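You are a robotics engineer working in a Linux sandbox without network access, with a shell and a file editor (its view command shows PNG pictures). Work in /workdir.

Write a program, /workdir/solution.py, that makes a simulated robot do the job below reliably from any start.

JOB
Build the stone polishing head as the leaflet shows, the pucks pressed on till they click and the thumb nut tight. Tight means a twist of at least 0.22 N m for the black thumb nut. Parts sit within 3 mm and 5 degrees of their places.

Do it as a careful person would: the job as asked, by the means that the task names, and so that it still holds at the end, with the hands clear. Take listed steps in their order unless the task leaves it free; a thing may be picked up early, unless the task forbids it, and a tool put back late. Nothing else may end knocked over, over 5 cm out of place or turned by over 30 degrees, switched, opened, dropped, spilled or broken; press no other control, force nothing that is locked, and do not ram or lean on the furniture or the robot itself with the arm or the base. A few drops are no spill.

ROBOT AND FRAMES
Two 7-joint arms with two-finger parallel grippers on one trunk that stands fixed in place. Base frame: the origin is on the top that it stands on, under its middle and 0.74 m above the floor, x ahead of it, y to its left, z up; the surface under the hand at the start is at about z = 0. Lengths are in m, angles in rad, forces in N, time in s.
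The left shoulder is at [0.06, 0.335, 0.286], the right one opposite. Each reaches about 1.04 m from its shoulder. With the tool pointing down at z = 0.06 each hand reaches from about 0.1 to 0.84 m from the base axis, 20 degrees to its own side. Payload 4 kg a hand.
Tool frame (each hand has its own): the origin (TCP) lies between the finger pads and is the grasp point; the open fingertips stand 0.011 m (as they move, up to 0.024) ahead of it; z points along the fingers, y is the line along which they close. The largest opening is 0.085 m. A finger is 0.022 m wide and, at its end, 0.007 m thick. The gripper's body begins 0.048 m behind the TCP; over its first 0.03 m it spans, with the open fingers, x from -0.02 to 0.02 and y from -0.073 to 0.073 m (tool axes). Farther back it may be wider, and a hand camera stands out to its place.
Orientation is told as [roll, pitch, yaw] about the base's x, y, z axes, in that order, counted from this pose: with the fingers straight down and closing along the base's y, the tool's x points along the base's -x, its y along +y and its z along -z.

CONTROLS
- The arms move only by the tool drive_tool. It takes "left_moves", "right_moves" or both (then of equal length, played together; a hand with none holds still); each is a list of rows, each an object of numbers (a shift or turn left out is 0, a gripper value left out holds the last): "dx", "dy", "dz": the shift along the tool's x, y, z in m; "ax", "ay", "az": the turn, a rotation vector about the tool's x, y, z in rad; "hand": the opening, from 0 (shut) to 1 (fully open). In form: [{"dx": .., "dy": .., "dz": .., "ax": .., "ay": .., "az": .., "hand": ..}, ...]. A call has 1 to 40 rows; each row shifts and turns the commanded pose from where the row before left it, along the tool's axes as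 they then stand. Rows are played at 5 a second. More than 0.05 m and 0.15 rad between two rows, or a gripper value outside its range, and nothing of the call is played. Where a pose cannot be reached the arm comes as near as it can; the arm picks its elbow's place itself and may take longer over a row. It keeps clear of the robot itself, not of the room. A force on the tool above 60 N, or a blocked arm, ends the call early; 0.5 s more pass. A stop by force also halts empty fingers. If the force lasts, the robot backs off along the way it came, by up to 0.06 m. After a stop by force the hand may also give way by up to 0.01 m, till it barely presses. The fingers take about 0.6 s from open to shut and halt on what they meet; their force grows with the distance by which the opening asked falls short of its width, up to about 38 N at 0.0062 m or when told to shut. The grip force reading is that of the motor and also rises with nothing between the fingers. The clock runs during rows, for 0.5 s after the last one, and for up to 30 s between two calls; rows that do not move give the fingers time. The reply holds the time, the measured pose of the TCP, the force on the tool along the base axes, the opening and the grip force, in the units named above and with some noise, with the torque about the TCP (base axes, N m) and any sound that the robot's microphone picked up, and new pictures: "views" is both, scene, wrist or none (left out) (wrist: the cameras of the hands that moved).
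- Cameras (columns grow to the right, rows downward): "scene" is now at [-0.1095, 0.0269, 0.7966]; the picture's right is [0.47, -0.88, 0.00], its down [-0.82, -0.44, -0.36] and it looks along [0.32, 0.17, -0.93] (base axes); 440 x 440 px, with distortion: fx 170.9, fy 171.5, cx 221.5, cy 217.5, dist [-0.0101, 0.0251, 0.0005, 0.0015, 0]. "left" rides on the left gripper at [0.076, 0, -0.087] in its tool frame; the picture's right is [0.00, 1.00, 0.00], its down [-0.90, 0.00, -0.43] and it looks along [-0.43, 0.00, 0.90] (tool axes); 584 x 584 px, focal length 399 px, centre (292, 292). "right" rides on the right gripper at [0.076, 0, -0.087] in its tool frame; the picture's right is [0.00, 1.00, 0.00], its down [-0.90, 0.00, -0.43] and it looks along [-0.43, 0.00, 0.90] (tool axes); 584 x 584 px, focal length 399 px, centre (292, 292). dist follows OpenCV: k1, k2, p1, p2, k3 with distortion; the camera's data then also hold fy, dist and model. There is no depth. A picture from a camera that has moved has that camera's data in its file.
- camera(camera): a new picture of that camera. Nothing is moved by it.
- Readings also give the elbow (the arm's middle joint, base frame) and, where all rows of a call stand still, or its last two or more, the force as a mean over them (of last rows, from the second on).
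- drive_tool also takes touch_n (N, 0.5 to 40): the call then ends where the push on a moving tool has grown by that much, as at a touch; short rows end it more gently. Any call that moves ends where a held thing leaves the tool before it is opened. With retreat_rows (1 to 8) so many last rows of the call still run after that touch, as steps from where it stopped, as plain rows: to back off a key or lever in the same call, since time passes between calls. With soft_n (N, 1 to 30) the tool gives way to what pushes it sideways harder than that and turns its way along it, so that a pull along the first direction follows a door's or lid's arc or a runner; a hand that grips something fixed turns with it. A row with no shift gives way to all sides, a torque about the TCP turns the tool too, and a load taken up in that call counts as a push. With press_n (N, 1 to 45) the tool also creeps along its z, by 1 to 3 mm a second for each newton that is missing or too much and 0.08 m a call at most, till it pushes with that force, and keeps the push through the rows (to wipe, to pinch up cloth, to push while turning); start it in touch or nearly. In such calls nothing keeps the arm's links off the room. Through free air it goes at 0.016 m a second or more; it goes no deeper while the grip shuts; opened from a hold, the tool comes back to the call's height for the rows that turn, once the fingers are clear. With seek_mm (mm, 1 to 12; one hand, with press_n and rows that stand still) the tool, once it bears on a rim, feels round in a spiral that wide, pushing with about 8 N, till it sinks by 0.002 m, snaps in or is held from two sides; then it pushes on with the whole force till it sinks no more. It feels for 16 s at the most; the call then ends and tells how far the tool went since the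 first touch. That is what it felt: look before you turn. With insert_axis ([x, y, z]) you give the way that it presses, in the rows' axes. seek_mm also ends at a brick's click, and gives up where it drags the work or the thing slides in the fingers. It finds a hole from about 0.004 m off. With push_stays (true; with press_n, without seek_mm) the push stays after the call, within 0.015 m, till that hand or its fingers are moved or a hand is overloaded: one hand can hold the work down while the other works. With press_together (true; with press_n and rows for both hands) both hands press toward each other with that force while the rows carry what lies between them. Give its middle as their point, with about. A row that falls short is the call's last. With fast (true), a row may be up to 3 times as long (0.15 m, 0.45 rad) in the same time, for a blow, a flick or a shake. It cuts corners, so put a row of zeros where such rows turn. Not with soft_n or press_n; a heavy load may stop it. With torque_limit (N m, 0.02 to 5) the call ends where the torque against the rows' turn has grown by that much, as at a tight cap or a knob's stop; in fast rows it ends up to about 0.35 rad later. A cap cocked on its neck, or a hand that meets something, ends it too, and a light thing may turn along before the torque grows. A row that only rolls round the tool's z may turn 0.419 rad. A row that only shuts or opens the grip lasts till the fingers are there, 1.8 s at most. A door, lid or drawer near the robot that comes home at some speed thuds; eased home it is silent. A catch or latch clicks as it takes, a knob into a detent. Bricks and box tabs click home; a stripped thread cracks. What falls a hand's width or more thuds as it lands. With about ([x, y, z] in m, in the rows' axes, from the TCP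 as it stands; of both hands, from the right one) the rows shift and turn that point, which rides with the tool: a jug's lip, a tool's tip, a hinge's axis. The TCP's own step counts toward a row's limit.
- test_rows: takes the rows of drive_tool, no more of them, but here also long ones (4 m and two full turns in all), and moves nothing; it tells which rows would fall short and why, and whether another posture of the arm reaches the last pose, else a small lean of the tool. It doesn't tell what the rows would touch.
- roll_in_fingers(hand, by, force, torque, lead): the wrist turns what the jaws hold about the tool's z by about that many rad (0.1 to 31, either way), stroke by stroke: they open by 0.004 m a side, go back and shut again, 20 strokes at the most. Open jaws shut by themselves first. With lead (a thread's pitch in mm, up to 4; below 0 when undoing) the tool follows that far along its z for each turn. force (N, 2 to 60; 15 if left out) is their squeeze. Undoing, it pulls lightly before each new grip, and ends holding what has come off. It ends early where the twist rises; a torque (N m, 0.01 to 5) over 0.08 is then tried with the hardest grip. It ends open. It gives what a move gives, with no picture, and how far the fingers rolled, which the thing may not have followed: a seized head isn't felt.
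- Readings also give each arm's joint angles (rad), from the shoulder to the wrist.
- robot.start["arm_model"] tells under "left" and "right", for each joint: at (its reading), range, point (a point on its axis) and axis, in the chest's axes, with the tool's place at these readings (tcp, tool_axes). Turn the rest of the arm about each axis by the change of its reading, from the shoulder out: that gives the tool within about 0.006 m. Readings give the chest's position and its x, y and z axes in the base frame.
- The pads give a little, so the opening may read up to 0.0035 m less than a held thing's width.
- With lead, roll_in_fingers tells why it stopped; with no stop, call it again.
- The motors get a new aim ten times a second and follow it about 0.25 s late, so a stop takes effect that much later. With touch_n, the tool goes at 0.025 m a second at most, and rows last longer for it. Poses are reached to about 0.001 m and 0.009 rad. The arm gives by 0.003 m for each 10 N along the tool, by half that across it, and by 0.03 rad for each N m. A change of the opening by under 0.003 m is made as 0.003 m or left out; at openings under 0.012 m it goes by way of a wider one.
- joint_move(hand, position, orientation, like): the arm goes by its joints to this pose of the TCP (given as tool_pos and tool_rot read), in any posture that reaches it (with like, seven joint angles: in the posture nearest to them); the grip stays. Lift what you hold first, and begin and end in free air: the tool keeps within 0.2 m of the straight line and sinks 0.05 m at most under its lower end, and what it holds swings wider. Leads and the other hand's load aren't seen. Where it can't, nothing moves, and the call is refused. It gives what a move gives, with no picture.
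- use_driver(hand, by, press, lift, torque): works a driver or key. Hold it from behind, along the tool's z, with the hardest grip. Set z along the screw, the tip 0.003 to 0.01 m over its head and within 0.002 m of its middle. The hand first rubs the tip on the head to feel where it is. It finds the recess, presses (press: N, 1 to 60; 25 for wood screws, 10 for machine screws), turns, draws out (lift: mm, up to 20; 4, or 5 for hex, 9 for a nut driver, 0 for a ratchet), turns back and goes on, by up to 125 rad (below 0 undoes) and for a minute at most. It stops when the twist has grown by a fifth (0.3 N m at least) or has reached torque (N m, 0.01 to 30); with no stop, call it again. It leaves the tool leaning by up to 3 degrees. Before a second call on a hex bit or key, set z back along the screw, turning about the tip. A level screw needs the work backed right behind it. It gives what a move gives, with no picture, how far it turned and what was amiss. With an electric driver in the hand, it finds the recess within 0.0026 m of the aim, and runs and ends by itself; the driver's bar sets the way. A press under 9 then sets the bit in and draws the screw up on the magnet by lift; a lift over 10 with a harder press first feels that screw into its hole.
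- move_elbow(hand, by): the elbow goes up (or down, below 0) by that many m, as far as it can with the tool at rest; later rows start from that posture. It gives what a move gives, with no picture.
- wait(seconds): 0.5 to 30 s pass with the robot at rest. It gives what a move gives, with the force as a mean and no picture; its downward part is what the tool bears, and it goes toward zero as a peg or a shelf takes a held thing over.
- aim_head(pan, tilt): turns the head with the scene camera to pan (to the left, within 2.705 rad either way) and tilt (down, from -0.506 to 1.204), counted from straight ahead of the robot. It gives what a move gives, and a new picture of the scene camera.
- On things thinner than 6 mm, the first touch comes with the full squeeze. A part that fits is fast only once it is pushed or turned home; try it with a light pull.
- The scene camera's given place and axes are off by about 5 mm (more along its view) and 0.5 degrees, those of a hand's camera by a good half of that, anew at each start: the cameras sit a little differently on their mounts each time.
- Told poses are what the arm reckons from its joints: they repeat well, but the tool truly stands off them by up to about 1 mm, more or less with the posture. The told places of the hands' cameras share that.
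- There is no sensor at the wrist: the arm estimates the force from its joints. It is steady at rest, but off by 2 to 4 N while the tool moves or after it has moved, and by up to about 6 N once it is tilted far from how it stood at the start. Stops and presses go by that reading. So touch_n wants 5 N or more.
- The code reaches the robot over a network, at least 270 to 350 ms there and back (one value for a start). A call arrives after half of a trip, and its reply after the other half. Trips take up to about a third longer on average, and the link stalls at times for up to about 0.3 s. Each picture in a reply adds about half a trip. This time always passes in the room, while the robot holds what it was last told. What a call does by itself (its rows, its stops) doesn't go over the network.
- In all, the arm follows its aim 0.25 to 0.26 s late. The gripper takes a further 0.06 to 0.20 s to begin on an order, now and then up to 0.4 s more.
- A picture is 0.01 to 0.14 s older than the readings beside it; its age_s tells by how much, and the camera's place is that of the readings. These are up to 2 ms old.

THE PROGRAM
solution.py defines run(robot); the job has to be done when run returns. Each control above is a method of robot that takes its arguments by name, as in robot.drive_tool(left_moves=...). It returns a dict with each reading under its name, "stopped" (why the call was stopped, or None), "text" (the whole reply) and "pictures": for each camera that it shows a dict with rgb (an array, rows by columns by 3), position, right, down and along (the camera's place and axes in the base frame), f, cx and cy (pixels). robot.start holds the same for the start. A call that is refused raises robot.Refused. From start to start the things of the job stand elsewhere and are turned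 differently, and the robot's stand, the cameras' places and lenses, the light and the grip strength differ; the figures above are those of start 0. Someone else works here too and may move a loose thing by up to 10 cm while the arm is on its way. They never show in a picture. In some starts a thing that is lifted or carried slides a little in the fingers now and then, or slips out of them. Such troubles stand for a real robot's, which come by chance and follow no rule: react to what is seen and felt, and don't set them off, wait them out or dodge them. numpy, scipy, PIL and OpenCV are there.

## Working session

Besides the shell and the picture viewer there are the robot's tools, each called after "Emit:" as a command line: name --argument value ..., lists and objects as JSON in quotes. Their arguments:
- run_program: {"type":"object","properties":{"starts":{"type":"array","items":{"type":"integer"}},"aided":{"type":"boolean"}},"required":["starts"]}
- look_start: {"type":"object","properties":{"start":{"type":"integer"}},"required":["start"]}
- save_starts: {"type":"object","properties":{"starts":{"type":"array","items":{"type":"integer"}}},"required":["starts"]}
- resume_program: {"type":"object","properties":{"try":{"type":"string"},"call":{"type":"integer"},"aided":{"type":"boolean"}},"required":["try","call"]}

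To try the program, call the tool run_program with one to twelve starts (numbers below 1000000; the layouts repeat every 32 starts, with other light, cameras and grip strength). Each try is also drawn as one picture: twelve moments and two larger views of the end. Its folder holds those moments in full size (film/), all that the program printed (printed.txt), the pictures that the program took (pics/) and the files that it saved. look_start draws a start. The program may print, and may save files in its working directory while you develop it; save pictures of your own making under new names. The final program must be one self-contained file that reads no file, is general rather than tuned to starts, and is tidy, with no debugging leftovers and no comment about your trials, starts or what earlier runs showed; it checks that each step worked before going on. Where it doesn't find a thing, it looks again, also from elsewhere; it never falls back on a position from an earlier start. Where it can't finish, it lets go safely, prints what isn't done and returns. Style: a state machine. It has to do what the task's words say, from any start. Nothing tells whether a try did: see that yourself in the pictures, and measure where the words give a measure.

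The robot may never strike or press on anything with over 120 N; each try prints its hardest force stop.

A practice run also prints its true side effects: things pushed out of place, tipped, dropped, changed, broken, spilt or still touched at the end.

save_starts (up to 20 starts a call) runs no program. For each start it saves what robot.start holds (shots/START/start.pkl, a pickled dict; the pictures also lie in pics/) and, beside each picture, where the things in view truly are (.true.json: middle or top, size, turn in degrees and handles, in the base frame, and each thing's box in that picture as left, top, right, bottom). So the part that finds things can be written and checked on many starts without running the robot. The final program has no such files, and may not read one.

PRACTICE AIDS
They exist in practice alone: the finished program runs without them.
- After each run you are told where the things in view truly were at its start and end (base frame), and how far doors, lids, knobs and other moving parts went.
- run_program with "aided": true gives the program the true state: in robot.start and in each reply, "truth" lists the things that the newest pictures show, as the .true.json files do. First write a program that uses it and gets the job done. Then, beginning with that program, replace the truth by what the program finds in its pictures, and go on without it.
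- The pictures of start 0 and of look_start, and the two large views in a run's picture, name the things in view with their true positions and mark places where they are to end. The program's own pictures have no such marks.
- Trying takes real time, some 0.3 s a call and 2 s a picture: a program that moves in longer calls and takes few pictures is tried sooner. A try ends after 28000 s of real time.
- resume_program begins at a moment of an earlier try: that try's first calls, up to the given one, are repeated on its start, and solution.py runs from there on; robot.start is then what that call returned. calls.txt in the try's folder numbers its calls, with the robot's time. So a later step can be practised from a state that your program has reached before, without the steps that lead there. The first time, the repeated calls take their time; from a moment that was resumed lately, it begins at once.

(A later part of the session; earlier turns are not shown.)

```bash
cd /workdir; ls; ls dev; wc -l src/*; cat src/a_model.py
```

```text
dev
pics
runs
shots
solution.py
src
start0
build.py
calls.py
colors.py
common.py
ed.py
ev.py
exp1.py
exp2.py
fitdisc.py
fitdisc2.py
geo.py
harness.py
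lay0.png
lay1.png
layouts.py
lib.py
m.png
m2.png
meas.py
mont.py
sc0.png
sc1.png
show.py
slides.py
surv.py
t1.py
t2.py
t3.py
t_plan.py
t_spot.py
x0.npy
xbase.py
  302 src/a_model.py
  294 src/b_vision.py
  251 src/c_arm.py
  194 src/d_table.py
  209 src/e_plan.py
  383 src/f_job.py
 1633 total
"""Builds the stone polishing head in the order of its leaflet.

Cushion rings and pucks go on the pegs of the drive disc, brush blocks in its
pockets, washer and thumb nut on its stud, and the splash ring round its rim.
Things are found by colour and then located by fitting their edges in the hand
cameras' pictures.  The class Job at the end is the state machine.

Lengths are in m and angles in rad.  A place is a 4 x 4 matrix in the base
frame.  A hand pose is [x, y, z, heading, tilt]: heading is the direction of the
hand's camera side, and tilt leans the wrist to that side about the line along
which the fingers close, so that a part held with a tilt still stays level.
"""
import itertools
from collections import namedtuple

import cv2
import numpy as np
from scipy import ndimage
from scipy.spatial import ConvexHull
from scipy.spatial.transform import Rotation

MM = 0.001
TURN = 2 * np.pi


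# ------------------------------------------------------------------ geometry

def wrap(angle, period=TURN):
    return (angle + period / 2) % period - period / 2


def direction(angle):
    return np.stack([np.cos(angle), np.sin(angle)], axis=-1)


def length(vectors):
    return np.linalg.norm(vectors, axis=-1)


def bearing(vectors):
    return np.arctan2(vectors[..., 1], vectors[..., 0])


def make_place(position, axes):
    place = np.eye(4)
    place[:3, :3], place[:3, 3] = axes, position
    return place


def offset(step):
    """The place given by a shift (step[:3]) and a rotation vector (step[3:])."""
    return make_place(step[:3], Rotation.from_rotvec(step[3:]).as_matrix())


def level(x=0.0, y=0.0, z=0.0, yaw=0.0):
    return offset([x, y, z, 0.0, 0.0, yaw])


def apply(place, points):
    return points @ place[:3, :3].T + place[:3, 3]


def inverse(place):
    return np.linalg.inv(place)


def yaw_of(place):
    return bearing(place[:3, 0])


def circle(radius, z, count):
    return np.c_[np.reshape(radius, (-1, 1)) * direction(np.arange(count) * TURN / count), np.full(count, z)]


def lattice(*axes):
    return np.array(list(itertools.product(*axes)), float)


# -------------------------------------------------------------------- shapes

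class Shape:
    """A thing in its own frame (origin in the middle of its foot), built from sizes in mm.

    It consists of points on its edges, solids that hide such points, and marks:
    points that show a known colour.
    """

    def __init__(self):
        self.points = np.zeros((0, 3))
        self.tangents = np.zeros((0, 3))
        self.solids = []
        self.marks = []

    def loop(self, points):
        tangents = np.roll(points, -1, axis=0) - np.roll(points, 1, axis=0)
        return self._edge(points, tangents)

    def rim(self, radius, z):
        return self.loop(circle(radius, z, int(np.clip(3 * radius, 20, 140))))

    def line(self, start, end):
        span = np.subtract(end, start)
        count = max(2, int(length(span) / 2.5))
        shares = (np.arange(count) + 0.7) / (count + 0.4)
        return self._edge(start + np.outer(shares, span), np.tile(span, (count, 1)))

    def _edge(self, points, tangents):
        self.points = np.vstack([self.points, points * MM])
        self.tangents = np.vstack([self.tangents, tangents / length(tangents)[:, None]])
        return self

    def tube(self, inner, outer, bottom, top):
        self.solids.append((np.eye(4), True, np.array([inner or -9, bottom]) * MM, np.array([outer, top]) * MM))
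        return self

    def block(self, low, high):
        self.solids.append((np.eye(4), False, np.array(low) * MM, np.array(high) * MM))
        return self

    def box_edges(self, low, high):
        for start, end in itertools.combinations(lattice(*zip(low, high)), 2):
            if np.count_nonzero(end - start) == 1:
                self.line(start, end)
        return self

    def mark(self, colour, *points):
        self.marks.append((colour, np.vstack(points) * MM))
        return self

    def add(self, other, place):
        self.points = np.vstack([self.points, apply(place, other.points)])
        self.tangents = np.vstack([self.tangents, other.tangents @ place[:3, :3].T])
        self.solids += [(into @ inverse(place), *rest) for into, *rest in other.solids]
        return self

    def hides(self, points, eye):
        """Which of the points the solids hide from the eye (both in the shape's frame)."""
        rays = eye - points
        rays /= length(rays)[:, None]
        steps = np.r_[0.8, 1.5, np.arange(2.5, 62, 2.5)] * MM
        samples = points[:, None] + rays[:, None] * steps[:, None]
        hidden = np.zeros(len(points), bool)
        for into, is_round, low, high in self.solids:
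            local = apply(into, samples)
            if is_round:
                local = np.stack([length(local[..., :2]), local[..., 2]], axis=-1)
            hidden |= ((local > low + 0.1 * MM) & (local < high - 0.1 * MM)).all(axis=-1).any(axis=1)
        return hidden

    def top(self, points):
        """How high the shape stands over these points of its ground plane."""
        top = np.zeros(points.shape[:-1])
        for into, is_round, low, high in self.solids:
            local = points @ into[:2, :2].T + into[:2, 3]
            local = length(local)[..., None] if is_round else local
            inside = ((local >= low[:-1]) & (local <= high[:-1])).all(axis=-1)
            top = np.maximum(top, inside * (high[-1] - into[2, 3]))
        return top

    def corners(self):
        """Sets of points whose hulls together enclose the solids."""
        for into, is_round, low, high in self.solids:
            if is_round:
                rims = np.stack([circle(max(radius, 0), z, 32) for radius, z in lattice(*zip(low, high))], axis=1)
                yield from apply(inverse(into), np.hstack([rims, np.roll(rims, 1, axis=0)]))
            else:
                yield apply(inverse(into), lattice(*zip(low, high)))


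def ring_shape():
    shape = Shape().rim(21.7, 9.8).rim(21.7, 0.3).rim(8.6, 9.2).rim(8.6, 0.8).tube(8.6, 21.7, 0.8, 9.2)
    return shape.mark('red', circle(12, 10, 10), circle(19, 10, 16)).mark('wood', circle(27, 0, 24))


def puck_shape():
    shape = Shape().rim(24.3, 22).rim(25, 0).rim(25, 15.6).tube(0, 25, 0, 15.6).tube(8, 24.3, 15.6, 22)
    return shape.mark('green', circle(15, 22, 13), circle(21, 22, 19)).mark('wood', circle(30, 0, 24))


def brush_shape():
    base, tongue = ((-24, -14, 0), (24, 14, 14)), ((-51, -8, 0), (-24, 8, 5))
    shape = Shape().box_edges(*base).box_edges(*tongue).block(*base).block(*tongue)
    shape.block((-23, -13, 14), (23, 13, 34))
    shape.mark('blue', lattice((-48, -42, -36, -30), (-5, 0, 5), (5,)),
               lattice((-18, -6, 6, 18), (-14, 14), (8,)), lattice((24,), (-8, 0, 8), (8,)))
    shape.mark('bristle', lattice((-18, -9, 0, 9, 18), (-9, 0, 9), (34,)))
    return shape.mark('wood', lattice((-20, -7, 7, 20), (-19, 19), (0,)), lattice((29,), (-10, 0, 10), (0,)),
                      lattice((-48, -39, -30), (-14, 14), (0,)), lattice((-57,), (-5, 5), (0,)))


def washer_shape():
    shape = Shape().rim(27.8, 8.8).rim(28, 0).rim(4.6, 9).tube(4.6, 27.8, 0, 8.8)
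    return shape.mark('brass', circle(10, 9, 8), circle(24, 9, 20)).mark('wood', circle(33, 0, 24))


def nut_shape():
    lobes = 15.8 + np.cos(6 * np.arange(54) * TURN / 54)
    shape = Shape().loop(circle(lobes - 0.8, 15.8, 54)).loop(circle(lobes, 0.8, 54)).rim(7.3, 16).rim(4.4, 15.6)
    shape.tube(0, 14, 0.8, 15.6).mark('dark', circle(12, 16, 18)).mark('brass', circle(6.1, 16, 10))
    return shape.mark('wood', circle(22, 0, 24))


def splash_shape():
    shape = Shape().rim(107, 28).rim(100.7, 28).rim(107, 0).rim(100.7, 0).tube(100.7, 107, 0, 28)
    return shape.mark('brass', circle(104, 28, 60)).mark('wood', circle(116, 0, 30), circle(88, 0, 30))


PLATE = 18 * MM
PEGS = [level(yaw=k * TURN / 3) @ level(70 * MM, 0, PLATE) for k in range(3)]
POCKETS = [level(yaw=(k + 0.5) * TURN / 3) @ level(68 * MM, 0, PLATE) for k in range(3)]


def disc_shape():
    shape = Shape().rim(108, 7).rim(98.5, 18).rim(100, 16.5).tube(0, 108, 0, 7).tube(0, 100, 7, 16.5)
    shape.tube(0, 98.5, 16.5, 18).rim(3, 43).tube(0, 4, 18, 42)
    peg = Shape().rim(6, 20).rim(8, 18).rim(8, 0).tube(0, 8, 0, 18).tube(0, 6, 18, 20)
    pocket = Shape().block((24.6, -17.6, 0), (27.6, 17.6, 6)).line((24.6, -14, 0), (24.6, 14, 0))
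    for side in (-1, 1):
        near, far = sorted((14.6 * side, 17.6 * side))
        pocket.block((-27.6, near, 0), (24.6, far, 4))
        pocket.line((-24, near, 0), (24, near, 0)).line((-24, far, 0), (24, far, 0))
    for peg_place, pocket_place in zip(PEGS, POCKETS):
        shape.add(peg, peg_place).add(pocket, pocket_place)
    shape.mark('steel', circle(35, 18, 12), circle(96, 18, 36), circle(105, 7, 24))
    return shape.mark('wood', circle(116, 0, 48))


def leaflet_top(points):
    """How high a leaflet on its stand is; x runs back from the middle of its front edge."""
    depth, side = np.moveaxis(points, -1, 0)
    return ((depth > 0) & (depth < 0.195) & (abs(side) < 0.212)) * np.minimum(0.006 + 1.74 * depth, 0.268)


# radius: of the whole thing.  period: the turn after which it looks the same (0 if round).
# patch: colour, inner and outer radius and height of the patch by which it is spotted.
# width: between the fingers.  squeeze: the opening asked for to hold it (rubber must stay round).
# tips: how high over its foot the fingertips stay.
Kind = namedtuple('Kind', 'name shape radius period patch width squeeze tips')
DISC = Kind('drive disc', disc_shape(), 0.108, TURN / 3, ('steel', 0.0, 0.104, 0.014), None, None, None)
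RING = Kind('cushion ring', ring_shape(), 0.022, 0, ('red', 0.009, 0.021, 0.007), 0.044, 0.041, 0.0018)
PUCK = Kind('puck', puck_shape(), 0.025, 0, ('green', 0.009, 0.024, 0.021), 0.050, 0.0, 0.003)
BRUSH = Kind('brush block', brush_shape(), 0.028, TURN, ('blue', 0.0, 0.007, 0.006), 0.028, 0.0, 0.007)
WASHER = Kind('washer', washer_shape(), 0.028, 0, ('brass', 0.006, 0.027, 0.007), 0.056, 0.0, 0.0018)
NUT = Kind('thumb nut', nut_shape(), 0.017, TURN / 6, ('dark', 0.008, 0.016, 0.012), 0.032, 0.0, 0.003)
SPLASH = Kind('splash ring', splash_shape(), 0.107, 0, ('brass', 0.100, 0.108, 0.022), 0.0063, 0.0, 0.014)
PARTS = (SPLASH, RING, PUCK, BRUSH, WASHER, NUT)
SPLASH_WALL = 0.1039

# site: the part's place on the disc.  entry and stop: the heights of its foot where it meets
# its guide and where it comes to bear.
Step = namedtuple('Step', 'kind site entry stop')
STEPS = ([Step(RING, peg, 0.038, 0.018) for peg in PEGS]
         + [Step(PUCK, peg @ level(z=0.010), 0.038, 0.029) for peg in PEGS]
         + [Step(BRUSH, pocket, 0.024, 0.018) for pocket in POCKETS]
         + [Step(WASHER, level(z=0.023), 0.043, 0.023),
            Step(NUT, level(z=0.032), 0.043, 0.040),
            Step(SPLASH, level(z=0.007), 0.018, 0.007)])
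THREAD_PITCH = 0.00125


# ---------------------------------------------------------------------- hand

FULL_OPENING = 0.085
FINGER_HALF_WIDTH = 0.011
CAMERA = make_place((0.076, 0, -0.087), np.transpose([(0, 1, 0), (-0.903, 0, -0.430), (-0.430, 0, 0.903)]))


def tip_reach(opening):
    """How far the fingertips stand ahead of the TCP."""
    return np.sqrt(0.0567 ** 2 - (opening / 2 - 0.0055) ** 2) - 0.032


def finger_pieces(opening):
    """The fingers, their links and the palm as tapered boxes (8 corners each) in the tool frame."""
    tip, pad = tip_reach(opening), opening / 2
    finger = np.vstack([lattice((-0.011, 0.011), (pad, pad + 0.007), (tip,)),
                        lattice((-0.012, 0.012), (pad, pad + 0.013), (tip - 0.038,))])
    links = np.vstack([lattice((-0.02, 0.02), (pad + 0.002, pad + 0.032), (tip - 0.034,)),
                       lattice((-0.02, 0.02), (0.008, 0.075), (-0.06,))])
    palm = lattice((-0.02, 0.02), (-0.03, 0.03), (-0.048, -0.06))
    return [finger, finger * [1, -1, 1], links, links * [1, -1, 1], palm]


HAND_BODY = [lattice((-0.036, 0.036), (-0.04, 0.04), (-0.062, -0.33)),
             lattice((-0.022, 0.022), (-0.075, 0.075), (-0.06, -0.095)),
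             lattice((0.036, 0.096), (-0.03, 0.03), (-0.082, -0.17)),
             lattice((-0.06, -0.036), (-0.03, 0.03), (-0.072, -0.118))]


def skin(corners, spacing):
    """Points spread over the faces of a tapered box."""
    cube = corners.reshape(2, 2, 2, 3)
    counts = [int(length(np.diff(cube, axis=axis)).max() / spacing) + 2 for axis in range(3)]
    shares = lattice(*[np.linspace(0, 1, count) for count in counts])
    shares = shares[(shares % 1 == 0).any(axis=1)]
    return np.einsum('na,nb,nc,abcd->nd', *np.stack([1 - shares.T, shares.T], axis=-1), cube)


def hand_points(opening):
    pieces = finger_pieces(opening) + HAND_BODY
    spacings = (0.008, 0.008, 0.02, 0.02) + (0.04,) * 5
    return np.vstack([skin(piece, spacing) for piece, spacing in zip(pieces, spacings)])
```

```bash
cd /workdir; cat src/b_vision.py
```

```text
# -------------------------------------------------------------------- vision

def chroma(rgb):
    """Brightness, and red and blue against green on a log scale."""
    smooth = cv2.GaussianBlur(rgb.astype(np.float32), (0, 0), 1.0)
    log = np.log(smooth + 6)
    return smooth, np.stack([log[..., 0] - log[..., 1], log[..., 2] - log[..., 1]], axis=-1)


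def wood_tone(pictures):
    """The chroma of the table top in one camera's pictures: the most orange of their common colours."""
    smooth, tones = chroma(np.vstack([picture['rgb'] for picture in pictures]))
    tones = tones[(smooth[..., 1] > 45) & (tones[..., 0] < 0.45) & (tones[..., 1] > -0.7)]
    orange = tones @ [0.5, -0.87]
    tone = tones[orange > np.percentile(orange, 80)].mean(axis=0)
    for _ in range(6):
        tone = tones[length(tones - tone) < 0.09].mean(axis=0)
    return tone


class View:
    """A picture with its camera.  `clear` tells the pixels that the own hand leaves free."""

    def __init__(self, picture, tone, mount=(0,) * 6):
        self.rgb = picture['rgb'].astype(np.float32)
        left, _, right = np.linalg.svd(np.column_stack([picture[axis] for axis in ('right', 'down', 'along')]))
        self.told = make_place(picture['position'], left @ right)
        self.place = self.told @ offset(mount)
        self.focal = picture['f']
        self.centre = np.array([picture['cx'], picture['cy']]) - 0.5
        self.clear = np.zeros(self.rgb.shape[:2], bool)
        self.clear[3:-3, 3:-3] = True
        self.colours = self._classify(tone)

    def _classify(self, tone):
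        smooth, tones = chroma(self.rgb)
        red, blue = np.moveaxis(tones - tone, -1, 0)
        orange = 0.5 * red - 0.87 * blue
        wood = (abs(0.87 * red + 0.5 * blue) < 0.08) & (orange > -0.14) & (orange < 0.2)
        light = smooth[..., 1] / (np.median(smooth[wood, 1]) if wood.any() else 110)
        glare = smooth[..., :2].min(axis=-1) > 235
        colours = {'wood': wood & ~glare, 'red': (red > 0.3) & (blue > -0.25),
                   'green': (red < -0.33) & (blue < 0.2), 'blue': (blue > 0.44) & (red < -0.24),
                   'brass': (blue < -0.26) & (red < 0.3) | glare}
        colours['steel'] = (orange < -0.17) & ~colours['green'] & ~colours['blue'] | glare
        colours['dark'] = colours['steel'] & (light < 0.65) | (light < 0.2)
        colours['bristle'] = (orange < -0.08) & ~colours['green'] & ~colours['blue']
        return colours

    @property
    def eye(self):
        return self.place[:3, 3]

    def project(self, points, place=None):
        place = self.place if place is None else place
        local = (points - place[:3, 3]) @ place[:3, :3]
        flat = np.clip(local[..., :2] / np.maximum(local[..., 2:], 1e-3), -4, 4)
        return flat * self.focal + self.centre

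    def read(self, layer, pixels):
        """The values of a layer at the pixels; those outside read as its border."""
        index = np.clip(np.rint(pixels), 0, np.array(layer.shape[::-1]) - 1).astype(int)
        return layer[index[..., 1], index[..., 0]]

    def shows(self, colour, points):
        return self.read(self.colours[colour] & self.clear, self.project(points))

    def without(self, place, hulls, margin):
        """A copy of `clear` without the hulls of these sets of points, grown by a margin in pixels."""
        covered = np.zeros(self.clear.shape, np.uint8)
        for points in hulls:
            pixels = np.rint(self.project(apply(place, points))).astype(np.int32)
            cv2.fillConvexPoly(covered, cv2.convexHull(pixels), 1)
        return self.clear & ~cv2.dilate(covered, np.ones((2 * margin + 1,) * 2, np.uint8)).astype(bool)

    def cover(self, centres, radius):
        """Takes balls round these points, such as an arm's links, out of `clear`."""
        covered = np.zeros(self.clear.shape, np.uint8)
        depths = (centres - self.eye) @ self.place[:3, 2]
        for centre, depth in zip(centres[depths > 0.04], depths[depths > 0.04]):
            size = self.focal * radius * length(centre - self.eye) / depth ** 2
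            if length(centre - self.eye) < 2.2 * depth:
                cv2.circle(covered, np.rint(self.project(centre)).astype(int).tolist(), int(size), 1, -1)
        self.clear &= covered == 0

    def edge_strength(self, pixels, normals, reach):
        """The colour gradient across each edge point, at steps of half a pixel within the reach."""
        steps = np.arange(-2 * reach - 4, 2 * reach + 5) / 2
        across = pixels[:, None] + normals[:, None] * steps[:, None]
        along = normals[:, None, ::-1] * [1, -1]
        profile = sum(cv2.remap(self.rgb, (across + k * along).astype(np.float32), None, cv2.INTER_LINEAR,
                                borderMode=cv2.BORDER_REPLICATE) for k in (-1.2, 0, 1.2)) / 3
        profile = 2 * profile - 1.3 * profile.mean(axis=-1, keepdims=True)  # Hue counts more than shade.
        return 2 * length(ndimage.gaussian_filter1d(profile, 1.2, axis=1, order=1))[:, 4:-4]


def match(view, shape, place, span, step, yaws=(0.0,), skip=(), least=0.65):
    """Shifts and turns a shape till its marks best show their colours.  Gives (score, place).

    At least the share `least` of the marks has to be in view for a full score.
    """
    shifts = np.arange(-round(span / step), round(span / step) + 1) * step
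    shifts = lattice(shifts, shifts, (0,))
    best = (0.0, place)
    for yaw in yaws:
        turned = place @ level(yaw=yaw)
        eye = apply(inverse(turned), view.eye)
        shares = []
        for colour, points in shape.marks:
            points = points[~shape.hides(points, eye)]
            if colour not in skip:
                pixels = view.project(apply(turned, points) + shifts[:, None])
                seen = view.read(view.clear, pixels)
                hits = (view.read(view.colours[colour], pixels) & seen).sum(axis=1)
                shares.append(hits / np.maximum(seen.sum(axis=1), least * len(points) + 1e-6))
        scores = np.prod(shares, axis=0)
        if scores.max() > best[0]:
            top = shifts[scores.argmax()]
            plateau = (scores > 0.97 * scores.max()) & (length(shifts - top) < 4 * step)
            best = (scores.max(), level(*shifts[plateau].mean(axis=0)) @ turned)
    return best


def candidates(view, kind, floor):
    """Points where a patch of the kind's colour and size lies at that floor's height."""
    colour, inner, outer, height = kind.patch
    cell = 0.002 if outer < 0.05 else 0.004
    ticks = np.arange(-0.5, 0.5, cell)
    middle = view.eye + view.place[:3, 2] * view.eye[2] / max(-view.place[2, 2], 0.7)
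    ground = np.stack(np.broadcast_arrays(middle[0] + ticks[:, None], middle[1] + ticks, floor + height), axis=-1)
    patch = view.shows(colour, ground).astype(np.float32)
    side = np.arange(-int(outer / cell) - 10, int(outer / cell) + 11) * cell
    radius = np.hypot(side[:, None], side)
    inside = (radius >= inner) & (radius <= outer)
    beyond = (radius > outer + 5 * cell) & (radius < outer + 10 * cell)
    response = cv2.filter2D(patch, -1, inside / inside.sum() - beyond / beyond.sum(), borderType=cv2.BORDER_CONSTANT)
    peaks = (response > 0.3) & (response == ndimage.maximum_filter(response, 15))
    return ground[peaks][np.argsort(-response[peaks])][:, :2]


Sighting = namedtuple('Sighting', 'kind place score')


def spot(view, kind, floor=0.0, near=None):
    """The things of a kind that a picture shows standing on the table, or on a floor above it."""
    found, tried = [], []
    for point in candidates(view, kind, floor):
        if len(tried) == 14 or any(length(point - other) < 0.025 for other in tried):
            continue
        if near is not None and length(point - near[0]) > near[1]:
            continue
        tried.append(point)
        place, skip = level(*point, floor), ('wood',) if floor else ()
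        if kind is BRUSH:
            _, place = match(view, kind.shape, place, 0.045, 0.005, np.arange(24) * TURN / 24, skip)
        yaws = np.arange(-3, 4) * 0.05 if kind is BRUSH else (0.0,)
        score, place = match(view, kind.shape, place, 0.01, 0.0015, yaws, skip)
        if score > 0.4:
            found.append(Sighting(kind, place, score))
    found.sort(key=lambda sighting: -sighting.score)
    return [a for i, a in enumerate(found)
            if all(length(a.place[:2, 3] - b.place[:2, 3]) > 1.2 * kind.radius for b in found[:i])]


class Edges:
    """The points on a shape's edges that a view can see."""

    def __init__(self, view, shape, place, clear=None):
        clear = view.clear if clear is None else clear
        keep = view.read(clear, view.project(apply(place, shape.points)))
        keep[keep] = ~shape.hides(shape.points[keep], apply(inverse(place), view.eye))
        self.view, self.points, self.tangents = view, shape.points[keep], shape.tangents[keep]

    def linearise(self, project, count):
        """Pixels, normals and the motion across the edge per unit of each of the parameters."""
        pixels = project(self.points, np.zeros(count))
        along = project(self.points + self.tangents * 1e-4, np.zeros(count)) - pixels
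        normals = along[:, ::-1] * [1, -1] / np.maximum(length(along), 1e-9)[:, None]
        motion = [((project(self.points, step) - pixels) * normals).sum(axis=1) for step in np.eye(count) * 1e-5]
        return pixels, normals, np.transpose(motion) / 1e-5

    def misses(self, pixels, normals, reach):
        """How far the picture's edge lies from each point, and how much that counts."""
        strength = self.view.edge_strength(pixels, normals, reach)
        peak = strength.argmax(axis=1)
        inner = np.clip(peak, 1, 4 * reach - 1)
        before, top, after = (strength[np.arange(len(peak)), inner + k] for k in (-1, 0, 1))
        miss = (inner + 0.5 * (before - after) / np.minimum(before - 2 * top + after, -1e-6)) / 2 - reach
        sure = (peak == inner) * np.clip((top - 2.5) / 6, 0, 1)
        return np.where(sure > 0, miss, 0), sure


def robust_step(motion, miss, sure, prior, sigma):
    """The least-squares step that removes the misses, with a pull of the parameters back by `prior`."""
    free = sigma > 0
    step = np.zeros(len(sigma))
    for scale in (2.0, 1.0, 0.6, 0.6):
        weights = 0.2 * sure / (1 + ((miss - motion @ step) / scale) ** 2)
        weighted = motion[:, free].T * weights
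        step[free] = np.linalg.solve(weighted @ motion[:, free] + np.diag(sigma[free] ** -2.0),
                                     weighted @ miss - prior[free] / sigma[free] ** 2)
    return step


Fit = namedtuple('Fit', 'place share')


def fit(view, shape, place, span, sigma, clear=None):
    """Lays a shape's edges on the picture's.  Gives the place and the share of edge points that agree.

    span and sigma hold, for the three shifts and three turns in the shape's frame, how far
    to search and how far the place may be off (0: not at all).
    """
    span, sigma, moved = np.array(span, float), np.array(sigma, float), np.zeros(6)
    edges = Edges(view, shape, place, clear)
    if len(edges.points) < 12:
        return Fit(place, 0.0)

    def project(points, step):
        return view.project(apply(place @ offset(moved + step), points))

    for _ in range(2):
        pixels, normals, motion = edges.linearise(project, 6)
        travel = np.percentile(abs(motion), 90, axis=0) * span
        most = 15 if np.count_nonzero(span) < 3 else 8
        counts = np.minimum(np.ceil(travel), most).astype(int)
        steps = lattice(*[np.linspace(-s, s, 2 * n + 1) for s, n in zip(span, counts)])
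        shifts = steps @ motion.T
        reach = int(abs(shifts).max()) + 2
        strength = view.edge_strength(pixels, normals, reach)
        strength = strength / (strength + 12)
        strength = ndimage.gaussian_filter1d(strength, max(1.0, travel.max() / most), axis=1)
        scores = strength[np.arange(len(pixels)), np.rint(2 * (shifts + reach)).astype(int)].sum(axis=1)
        moved += steps[scores.argmax()]
        span = span * 1.5 / np.maximum(counts, 1.5)
    edges = Edges(view, shape, place @ offset(moved), clear)
    if len(edges.points) < 12:
        return Fit(place, 0.0)
    for reach in (3, 2, 2, 2):
        pixels, normals, motion = edges.linearise(project, 6)
        miss, sure = edges.misses(pixels, normals, reach)
        moved += robust_step(motion, miss, sure, moved, sigma)
    return Fit(place @ offset(moved), np.mean((sure > 0.15) & (abs(miss) < 1.0)))


def best_turn(view, shape, place, period, clear=None):
    """The place, turned about its z so that the shape's edges meet the strongest edges of the picture."""
    def strength(turned):
        edges = Edges(view, shape, turned, clear)
        if len(edges.points) < 12:
            return 0.0
        pixels, normals, _ = edges.linearise(lambda points, _: view.project(apply(turned, points)), 1)
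        peaks = view.edge_strength(pixels, normals, 2).max(axis=1)
        return np.mean(peaks / (peaks + 12))

    return max((place @ level(yaw=yaw) for yaw in np.arange(-30, 30) * period / 60), key=strength)


def fit_at_any_depth(view, kind, shape, place):
    """Fits a thing in the view of a camera that may sit a centimetre off along its axis."""
    turn, fits = 0.1 * bool(kind.period), []
    for depth in np.linspace(-0.012, 0.012, 7):
        _, start = match(view, kind.shape, level(*depth * view.place[:3, 2]) @ place, 0.012, 0.0015)
        fits.append(fit(view, shape, start, (0.003, 0.003, 0, 0, 0, turn), (0.01, 0.01, 0.01, 0.01, 0.01, turn)))
    return max(fits, key=lambda found: found.share)


def calibrate(views, shape, places, disc, disc_sigma):
    """Finds how the camera sits on its mount from several views of the disc.

    places holds where each view by itself puts the disc.  Gives the mount's error, the disc's
    place and the share of edge points that agree.
    """
    sigma = np.r_[0.003, 0.003, 0.005, 0.006, 0.006, 0.006, disc_sigma]
    edges = [Edges(view, shape, place) for view, place in zip(views, places)]
    state = np.zeros(12)
    for round_ in range(7):
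        rows = []
        for edge, place in zip(edges, places):
            def project(points, step, view=edge.view):
                total = state + step
                return view.project(apply(disc @ offset(total[6:]), points), view.told @ offset(total[:6]))

            pixels, normals, motion = edge.linearise(project, 12)
            if round_ < 3:
                miss = ((edge.view.project(apply(place, edge.points)) - pixels) * normals).sum(axis=1)
                rows.append((motion, miss, np.ones(len(miss))))
            else:
                rows.append((motion, *edge.misses(pixels, normals, 2)))
        motion, miss, sure = (np.concatenate(column) for column in zip(*rows))
        state += robust_step(motion, miss, sure, state, sigma)
    return state[:6], disc @ offset(state[6:]), np.mean((sure > 0.15) & (abs(miss) < 1.0))
```

```bash
cd /workdir; cat src/c_arm.py src/d_table.py
```

```text
# ---------------------------------------------------------------------- arms

UPPER_ARM, FOREARM, HAND_LENGTH, LINK_RADIUS = 0.4208, 0.3143, 0.3095, 0.05
ROW_SHIFT, ROW_TURN = 0.045, 0.14
FINGERS_DOWN = np.diag([-1.0, 1.0, -1.0])


class Setback(Exception):
    """A step did not work; the state machine recovers from it."""


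def tool_axes(poses):
    heading, tilt = np.moveaxis(np.asarray(poses, float)[..., 3:], -1, 0)
    cos, sin = np.cos(heading), np.sin(heading)
    x = np.stack([cos * np.cos(tilt), sin * np.cos(tilt), -np.sin(tilt)], axis=-1)
    y = np.stack([sin, -cos, np.zeros_like(heading)], axis=-1)
    return np.stack([x, y, np.cross(x, y)], axis=-1)


def pose_place(pose):
    return make_place(pose[:3], tool_axes(pose))


def place_pose(place):
    return np.r_[place[:3, 3], wrap(bearing(place[:3, 1]) + TURN / 4), np.arctan2(-place[2, 0], -place[2, 2])]


def raised(poses, height):
    return poses + np.array([0, 0, height, 0, 0])


def difference(start, end):
    """The shift and the rotation vector, in the axes of start, that lead to end."""
    step = inverse(start) @ end
    return np.r_[step[:3, 3], Rotation.from_matrix(step[:3, :3]).as_rotvec()]


def excess(value, limit):
    return np.maximum(value - limit, 0)


def corner_angle(side, other_side, opposite):
    return np.arccos(np.clip((side ** 2 + other_side ** 2 - opposite ** 2) / (2 * side * other_side), -1, 1))


class Body:
    """The link to the robot, with its newest readings."""

    def __init__(self, robot):
        self.robot, self.readings = robot, dict(robot.start)
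        self.arms = [Arm(self, 'left'), Arm(self, 'right')]

    def call(self, control, **arguments):
        try:
            reply = getattr(self.robot, control)(**arguments)
        except self.robot.Refused as refusal:
            raise Setback(f'{control} was refused: {refusal}') from refusal
        self.readings.update(reply)
        return reply


class Arm:
    """One arm with its hand and camera."""

    def __init__(self, body, name):
        self.body, self.name, self.side = body, name, 1 if name == 'left' else -1
        joints = body.readings['arm_model'][name]['point']
        self.shoulder = np.add(body.readings['chest position'], [*joints[0][:2], joints[1][2]])
        self.tone = None
        self.mount = np.zeros(6)
        self.calibrated = False

    def reading(self, name):
        return self.body.readings[f'{self.name}_{name}']

    @property
    def place(self):
        axes = Rotation.from_euler('xyz', self.reading('tool_rot')).as_matrix() @ FINGERS_DOWN
        return make_place(self.reading('tool_pos'), axes)

    @property
    def opening(self):
        return self.reading('grip_width')

    @property
    def wrist(self):
        return apply(self.place, np.array([0, 0, -HAND_LENGTH]))

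    # What poses would be like.

    def posture(self, poses):
        """The joint angles (n x 7) that give these poses with the elbow straight up, and the wrists."""
        axes = tool_axes(poses)
        wrists = poses[:, :3] - HAND_LENGTH * axes[..., 2] - self.shoulder
        span, azimuth = length(wrists), bearing(wrists)
        lean = np.arccos(wrists[:, 2] / span) - corner_angle(UPPER_ARM, span, FOREARM)
        bend = np.pi - corner_angle(UPPER_ARM, FOREARM, span)
        rest = Rotation.from_euler('ZY', np.c_[azimuth, lean + bend]).inv().as_matrix() @ axes
        joints = np.c_[-azimuth, lean, 0 * lean, bend, bearing(rest[:, :2, 2]), np.arccos(rest[:, 2, 2].clip(-1, 1)),
                       np.arctan2(-rest[:, 2, 1], rest[:, 2, 0])]
        joints[:, ::2] *= self.side
        return joints, wrists

    def strain(self, poses):
        """How awkward the poses are for the joints; infinite where they are out of reach."""
        joints, wrists = self.posture(poses)
        swing, _, _, _, roll, pitch, twist = abs(joints.T)
        span = length(wrists)
        possible = ((span > 0.252) & (span < 0.726) & (length(wrists[:, :2]) > 0.17)
                    & (swing < 2.4) & (roll < 1.4) & (pitch < 1.98) & (twist < 2.7))
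        strain = (0.06 * twist ** 2 + 2 * excess(twist, 2.2) + 2 * excess(0.4, pitch) + excess(roll, 0.6)
                  + 20 * excess(span, 0.69))
        return np.where(possible, strain, np.inf)

    def costs(self, poses, points, relief):
        """Strain plus the risk that the links, or these points of the tool frame, touch something."""
        flat = poses.reshape(-1, 5)
        costs = self.strain(flat)
        reached = flat[np.isfinite(costs)]
        if len(reached):
            joints, wrists = self.posture(reached)
            azimuth, lean = bearing(wrists), joints[:, 1]
            elbows = UPPER_ARM * np.c_[direction(azimuth) * np.sin(lean)[:, None], np.cos(lean)]
            across = np.c_[direction(azimuth + TURN / 4), 0 * lean]
            links = [self.shoulder + elbows + share * (wrists - elbows) + side * LINK_RADIUS * across
                     for share in np.linspace(0, 1, 8) for side in (-1, 0, 1)]
            links = np.stack(links, axis=1) - [0, 0, LINK_RADIUS]
            swung = self.shoulder + np.stack([elbows + side * 0.13 * across for side in (-1, 1)], axis=1)
            hands = reached[:, None, :3] + points @ tool_axes(reached).transpose(0, 2, 1)
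            costs[np.isfinite(costs)] += (relief.risk(np.hstack([hands, links]))
                                          + relief.overhang(np.hstack([hands[:, ::5], links, swung])))
        return costs.reshape(poses.shape[:-1])

    def around(self, azimuth, radius, height, twist=0.0, tilt=0.0):
        """The pose whose wrist lies in that direction from the shoulder, that far out and that high."""
        pose = np.r_[self.shoulder[:2] + radius * direction(azimuth), height, azimuth - twist, tilt]
        pose[:3] += HAND_LENGTH * tool_axes(pose)[:, 2]
        return pose

    # Moves.

    def rows(self, places, pace=ROW_SHIFT, spin=ROW_TURN):
        """Rows that lead from where the tool is through these places."""
        rows, start = [], self.place
        for end in places:
            step = difference(start, end)
            count = int(max(length(step[:3]) / pace, length(step[3:]) / spin)) + 1
            stations = [start @ offset(step * k / count) for k in range(count + 1)]
            rows += [dict(zip(('dx', 'dy', 'dz', 'ax', 'ay', 'az'), difference(*pair).tolist()))
                     for pair in zip(stations, stations[1:])]
            start = end
        return rows

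    def play(self, rows, **options):
        reply = self.body.call('drive_tool', **{f'{self.name}_moves': rows}, **options)
        if 'out of reach' in reply['text']:
            raise Setback(f'the {self.name} arm fell short')
        return reply

    def can_follow(self, poses):
        """Whether the robot itself finds that the arm gets through these poses."""
        places = [pose_place(pose) for pose in poses]
        places = places[::-int(np.ceil(len(places) / 30))][::-1]
        reply = self.body.call('test_rows', **{f'{self.name}_moves': self.rows(places, 1.0, 1.0)})
        return 'fall short' not in reply['text']

    def move(self, *places, pace=ROW_SHIFT):
        """Moves through free air and comes to rest."""
        reply = self.play(self.rows(places, pace) + [{}])
        if reply['stopped']:
            raise Setback(reply['stopped'])

    def rise(self, height):
        self.move(level(z=height) @ self.place, pace=0.015)

    def follow(self, legs):
        """Moves along a route, and keeps the elbow from swinging out."""
        for leg in legs:
            self.move(*[pose_place(pose) for pose in leg])
            across = direction(bearing(self.wrist - self.shoulder) + TURN / 4)
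            if abs((self.reading('elbow') - self.shoulder)[:2] @ across) > 0.05:
                self.body.call('move_elbow', hand=self.name, by=0.2)

    def jump(self, pose):
        """Goes by the joints to a pose high over the table, with the elbow straight up."""
        orientation = Rotation.from_matrix(tool_axes(pose) @ FINGERS_DOWN).as_euler('xyz')
        self.body.call('joint_move', hand=self.name, position=pose[:3].tolist(), orientation=orientation.tolist(),
                       like=self.posture(pose[None])[0][0].tolist())

    def lower(self, depth, force=8.0, pace=0.004):
        """Goes straight down till the push on the tool has grown by that force.  Tells if it has."""
        rows = self.rows([level(z=-depth) @ self.place], max(pace, depth / 36))
        return bool(self.play(rows + [{}], touch_n=force)['stopped'])

    def seek(self, force):
        """From a touch, feels round for the way in, and pushes straight down till the load bears again."""
        self.play([{}] * 3, press_n=force, seek_mm=3, insert_axis=(-self.place[2, :3]).tolist())

    def press(self, force):
        """From a touch, pushes down till it clicks, gives way or bears that force, and eases off.  Tells if it clicked."""
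        floor, most = self.place[2, 3] - 0.004, self.reading('ft_force')[2] + force
        down, up = (self.rows([level(z=step) @ self.place]) for step in (-0.003, 0.003))
        for count in range(1, 12):
            reply = self.play(down + [{}] * 2)
            clicked = any(sound in reply['text'] for sound in ('snap', 'click'))
            if clicked or reply['stopped'] or self.reading('ft_force')[2] > most or self.place[2, 3] < floor:
                break
        self.play(up * count + [{}])
        return clicked

    def twist(self):
        """The torque on the tool about the vertical, read at rest."""
        self.play([{}] * 3)
        return self.reading('torque')[2]

    def swing(self, centre, angle, end=None, **options):
        """Turns the tool about the vertical through a point, while it drifts to the place `end`."""
        def arc(start, share):
            return level(*centre, 0, angle * share) @ level(*-centre) @ start

        drift = np.zeros(6) if end is None else difference(self.place, arc(end, -1))
        shares = np.linspace(0, 1, int(abs(angle) / 0.13) + 2)[1:]
        return self.play(self.rows([arc(self.place @ offset(drift * share), share) for share in shares]) + [{}], **options)

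    def grip(self, opening):
        self.play([{'hand': min(opening / FULL_OPENING, 1.0)}])

    # Pictures.

    def picture(self):
        """A picture of the hand's camera, taken at rest, with the readings that belong to it."""
        return self.play([{}], views='wrist')['pictures'][self.name], dict(self.body.readings)

    def view(self, picture, readings):
        """The view of a picture, without the pixels that the robot itself may cover."""
        view = View(picture, self.tone, self.mount)
        tool = view.told @ inverse(CAMERA)
        view.clear = view.without(tool, finger_pieces(readings[f'{self.name}_grip_width']), 4 if self.calibrated else 16)
        for arm in self.body.arms:
            axes = Rotation.from_euler('xyz', readings[f'{arm.name}_tool_rot']).as_matrix() @ FINGERS_DOWN
            tip = np.array(readings[f'{arm.name}_tool_pos'])
            chain = [arm.shoulder * [1, 1, 0.12], arm.shoulder, readings[f'{arm.name}_elbow'],
                     tip - HAND_LENGTH * axes[:, 2], tip]
            for start, end in list(zip(chain, chain[1:]))[:2 if arm is self else 4]:
                view.cover(np.linspace(start, end, 14), LINK_RADIUS)
        return view

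    def look(self):
        return self.view(*self.picture())


# --------------------------------------------------------------------- table

CELL = 0.0025
GROUND = np.stack(np.broadcast_arrays(np.arange(-0.35, 1.15, CELL)[:, None], np.arange(-1.1, 1.25, CELL), 0.0), axis=-1)
TRUNK = Shape().tube(0, 50, 0, 90).add(Shape().tube(0, 30, 0, 900), level(-0.015))
ARM_FOOT = Shape().tube(0, 56, 0, 400)


def cells(points):
    """The index into the maps of the cells under these points."""
    index = np.rint((points[..., :2] - GROUND[0, 0, :2]) / CELL).astype(np.int32)
    return index[..., 0].clip(0, GROUND.shape[0] - 1), index[..., 1].clip(0, GROUND.shape[1] - 1)


def window(centre, radius):
    low, high = cells(centre[:2] - radius), cells(centre[:2] + radius)
    return slice(low[0], high[0] + 1), slice(low[1], high[1] + 1)


def grown(layer, count):
    return cv2.dilate(layer, cv2.getStructuringElement(cv2.MORPH_ELLIPSE, (2 * count + 1,) * 2))


class Relief:
    """How high things stand on the table, and where the table ends."""

    def __init__(self, heights, unexplained, outline):
        self.heights = heights
        self.walls = outline[outline[:, 0] > -0.6]  # The robot's back is to the open room.
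        self.solid = grown(heights, 1)
        self.near = [grown(np.maximum(heights, 0.022 * unexplained, dtype=np.float32), 1),
                     grown(heights, 3), grown(heights, 6)]

    def risk(self, points):
        """For each set of points: infinite if one is inside a thing, else the more the nearer they come."""
        index, height = cells(points), points[..., 2]
        risk = sum(weight * (height < layer[index]).any(axis=-1) for weight, layer in zip((0.4, 0.7, 0.2), self.near))
        return np.where((height < self.solid[index]).any(axis=-1), np.inf, risk)

    def overhang(self, points):
        """For each set of points, the risk of reaching past the table's edge, where a wall may stand."""
        beyond = (points[..., :2] @ self.walls[:, :2].T + self.walls[:, 2]).max(axis=(-2, -1), initial=-1)
        return np.minimum(60 * excess(beyond, -0.025), 6 + beyond)


Thing = namedtuple('Thing', 'kind place worth')


def overlap(thing, other):
    return length(thing.place[:2, 3] - other.place[:2, 3]) < 0.8 * (thing.kind.radius + other.kind.radius)


class Table:
    """What the cameras have shown of the table and of the things on it."""

    def __init__(self, arms):
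        self.arms = arms
        self.seen = np.zeros(GROUND.shape[:2], bool)
        self.wood = np.zeros(GROUND.shape[:2], bool)
        self.doubt = np.ones(GROUND.shape[:2], np.float32)
        self.outline = np.array([[0.0, 0.0, -1.0]])
        self.leaflets = []
        self.things = []
        self.disc = None
        self.head = disc_shape()

    def inside(self, points, margin=0.0):
        return (points[..., :2] @ self.outline[:, :2].T + self.outline[:, 2]).max(axis=-1) < -margin

    def map_wood(self, view):
        pixels = view.project(GROUND)
        seen = view.read(view.clear, pixels) & (length(GROUND - view.eye) < 2.3 * view.eye[2])
        wood = view.read(ndimage.binary_opening(view.colours['wood'], iterations=2), pixels) & seen
        self.seen |= seen
        self.wood |= wood
        near = length(GROUND - view.eye) < 0.65
        self.doubt *= np.where(seen & near, np.where(wood, 0.03, 0.4), np.where(wood, 0.3, 1))

    def map_furniture(self):
        """Finds the table's outline and the leaflets that stand on it."""
        labels, count = ndimage.label(ndimage.binary_opening(self.wood, iterations=4))
        large = np.flatnonzero(np.bincount(labels.ravel())[1:] * CELL ** 2 > 0.03) + 1
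        if not len(large):
            raise Setback('the table is not in view')
        top = np.isin(labels, large)
        hull = cv2.convexHull(GROUND[top & ~ndimage.binary_erosion(top)][:, :2].astype(np.float32))
        self.outline = ConvexHull(cv2.approxPolyDP(hull, 0.006, True)[:, 0]).equations
        rim = GROUND[(top & ~ndimage.binary_erosion(top) & self.inside(GROUND, 0.03))][::5, :2]
        self.leaflets = []
        for _ in range(2):
            if not len(rim):
                break
            score, best = self._leaflet_match(np.c_[rim, np.zeros(len(rim))], lattice((0,), (0,), np.arange(90) * TURN / 90))
            for size in (0.004, 0.0015):
                ticks = np.arange(-5, 6) * size
                score, best = self._leaflet_match(best + lattice(ticks, ticks, (0,)), lattice((0,), (0,), 2.5 * ticks))
            if score > 1.05:
                self.leaflets.append(level(*best[:2], 0, best[2]))
                rim = rim[length(rim - apply(self.leaflets[-1], np.array([0.1, 0, 0]))[:2]) > 0.4]

    def _leaflet_match(self, starts, turns):
        """The best of the places (x, y, yaw) for a straight foot with wood before and beside it."""
        along = np.linspace(-0.204, 0.204, 18)
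        front, back = lattice((-0.005, -0.012), along), lattice((0.004, 0.04, 0.08), along)
        beside = np.array([(x, side * (0.215 + x)) for x in (0.005, 0.015, 0.03) for side in (-1, 1)])
        best = (-np.inf, None)
        for turn in turns:
            places = starts + turn
            axes = level(yaw=places[0, 2])[:2, :2]
            front_at, back_at, beside_at = (cells(places[:, None, :2] + points @ axes.T) for points in (front, back, beside))
            scores = (self.wood[front_at].sum(axis=1) / np.maximum(self.seen[front_at].sum(axis=1), 20)
                      + 0.5 * self.wood[beside_at].mean(axis=1) - 3 * self.wood[back_at].mean(axis=1)
                      - excess(0.5, self.seen[back_at].mean(axis=1)))
            if scores.max() > best[0]:
                best = (scores.max(), places[scores.argmax()])
        return best

    def note(self, view, kinds):
        """Brings the list of things up to date with a view."""
        for thing in list(self.things):
            pixels = view.project(apply(thing.place, thing.kind.shape.marks[0][1]))
            if view.read(view.clear & view.colours['wood'], pixels).mean() > 0.7 and thing.kind is not SPLASH:
                self.lose(thing)
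        for kind in kinds:
            for sighting in spot(view, kind):
                if self._is_free(sighting.place[:3, 3]):
                    self._enter(view, sighting)

    def _is_free(self, point):
        on_disc = self.disc is not None and length(point[:2] - self.disc[:2, 3]) < DISC.radius
        on_leaflet = any(leaflet_top(apply(inverse(place), point)[:2]) for place in self.leaflets)
        return self.inside(point) and not on_disc and not on_leaflet

    def _enter(self, view, sighting):
        kind, place = sighting.kind, sighting.place
        if kind in (DISC, NUT):
            place = best_turn(view, kind.shape, place, kind.period)
        turn = 0.1 * bool(kind.period)
        found = fit(view, kind.shape, place, (0.004, 0.004, 0, 0, 0, turn), (0.005, 0.005, 0, 0, 0, turn))
        if found.share < 0.3:
            return
        thing = Thing(kind, found.place, sighting.score * found.share / length(place[:3, 3] - view.eye))
        if all(thing.worth > 0.8 * other.worth for other in self.things if overlap(thing, other)):
            self.add(thing)

    def others(self, thing):
        return [other for other in self.things if thing is None or not overlap(thing, other)]

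    def add(self, thing):
        self.things = self.others(thing) + [thing]

    def remove(self, thing):
        self.things = self.others(thing)

    def adopt_disc(self):
        """Takes the best of the sightings of a disc for the disc."""
        for thing in self.all_of(DISC)[:1]:
            self.disc = thing.place
            self.remove(thing)
        self.things = [thing for thing in self.things if thing.kind is not DISC]

    def lose(self, thing):
        if thing.kind is DISC:
            self.disc = None
        self.remove(thing)
        self.suspect(thing.place[:3, 3])

    def suspect(self, point):
        """Makes the surroundings of a point the next to be searched."""
        self.doubt += 20 * np.exp(-(length(GROUND[..., :2] - point[:2]) / 0.11) ** 2)

    def all_of(self, kind):
        return sorted((thing for thing in self.things if thing.kind is kind), key=lambda thing: -thing.worth)

    def heights(self, without=None):
        standing = [(TRUNK.top, level(), 0.08)] + [(ARM_FOOT.top, level(*arm.shoulder[:2]), 0.08) for arm in self.arms]
        standing += [(leaflet_top, place, 0.3) for place in self.leaflets]
        standing += [(thing.kind.shape.top, thing.place, 0.12) for thing in self.others(without)]
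        if self.disc is not None:
            standing.append((self.head.top, self.disc, 0.12))
        heights = np.zeros(GROUND.shape[:2], np.float32)
        for top, place, radius in standing:
            part = window(place[:3, 3], radius)
            heights[part] = np.maximum(heights[part], top(apply(inverse(place), GROUND[part])[..., :2]))
        return heights

    def unexplained(self):
        """The cells that were never seen bare and that no known thing accounts for."""
        return grown((self.wood | (self.heights() > 0)).astype(np.uint8), 4) == 0

    def relief(self, without=None):
        return Relief(self.heights(without), grown(self.unexplained().astype(np.uint8), 4), self.outline)
```

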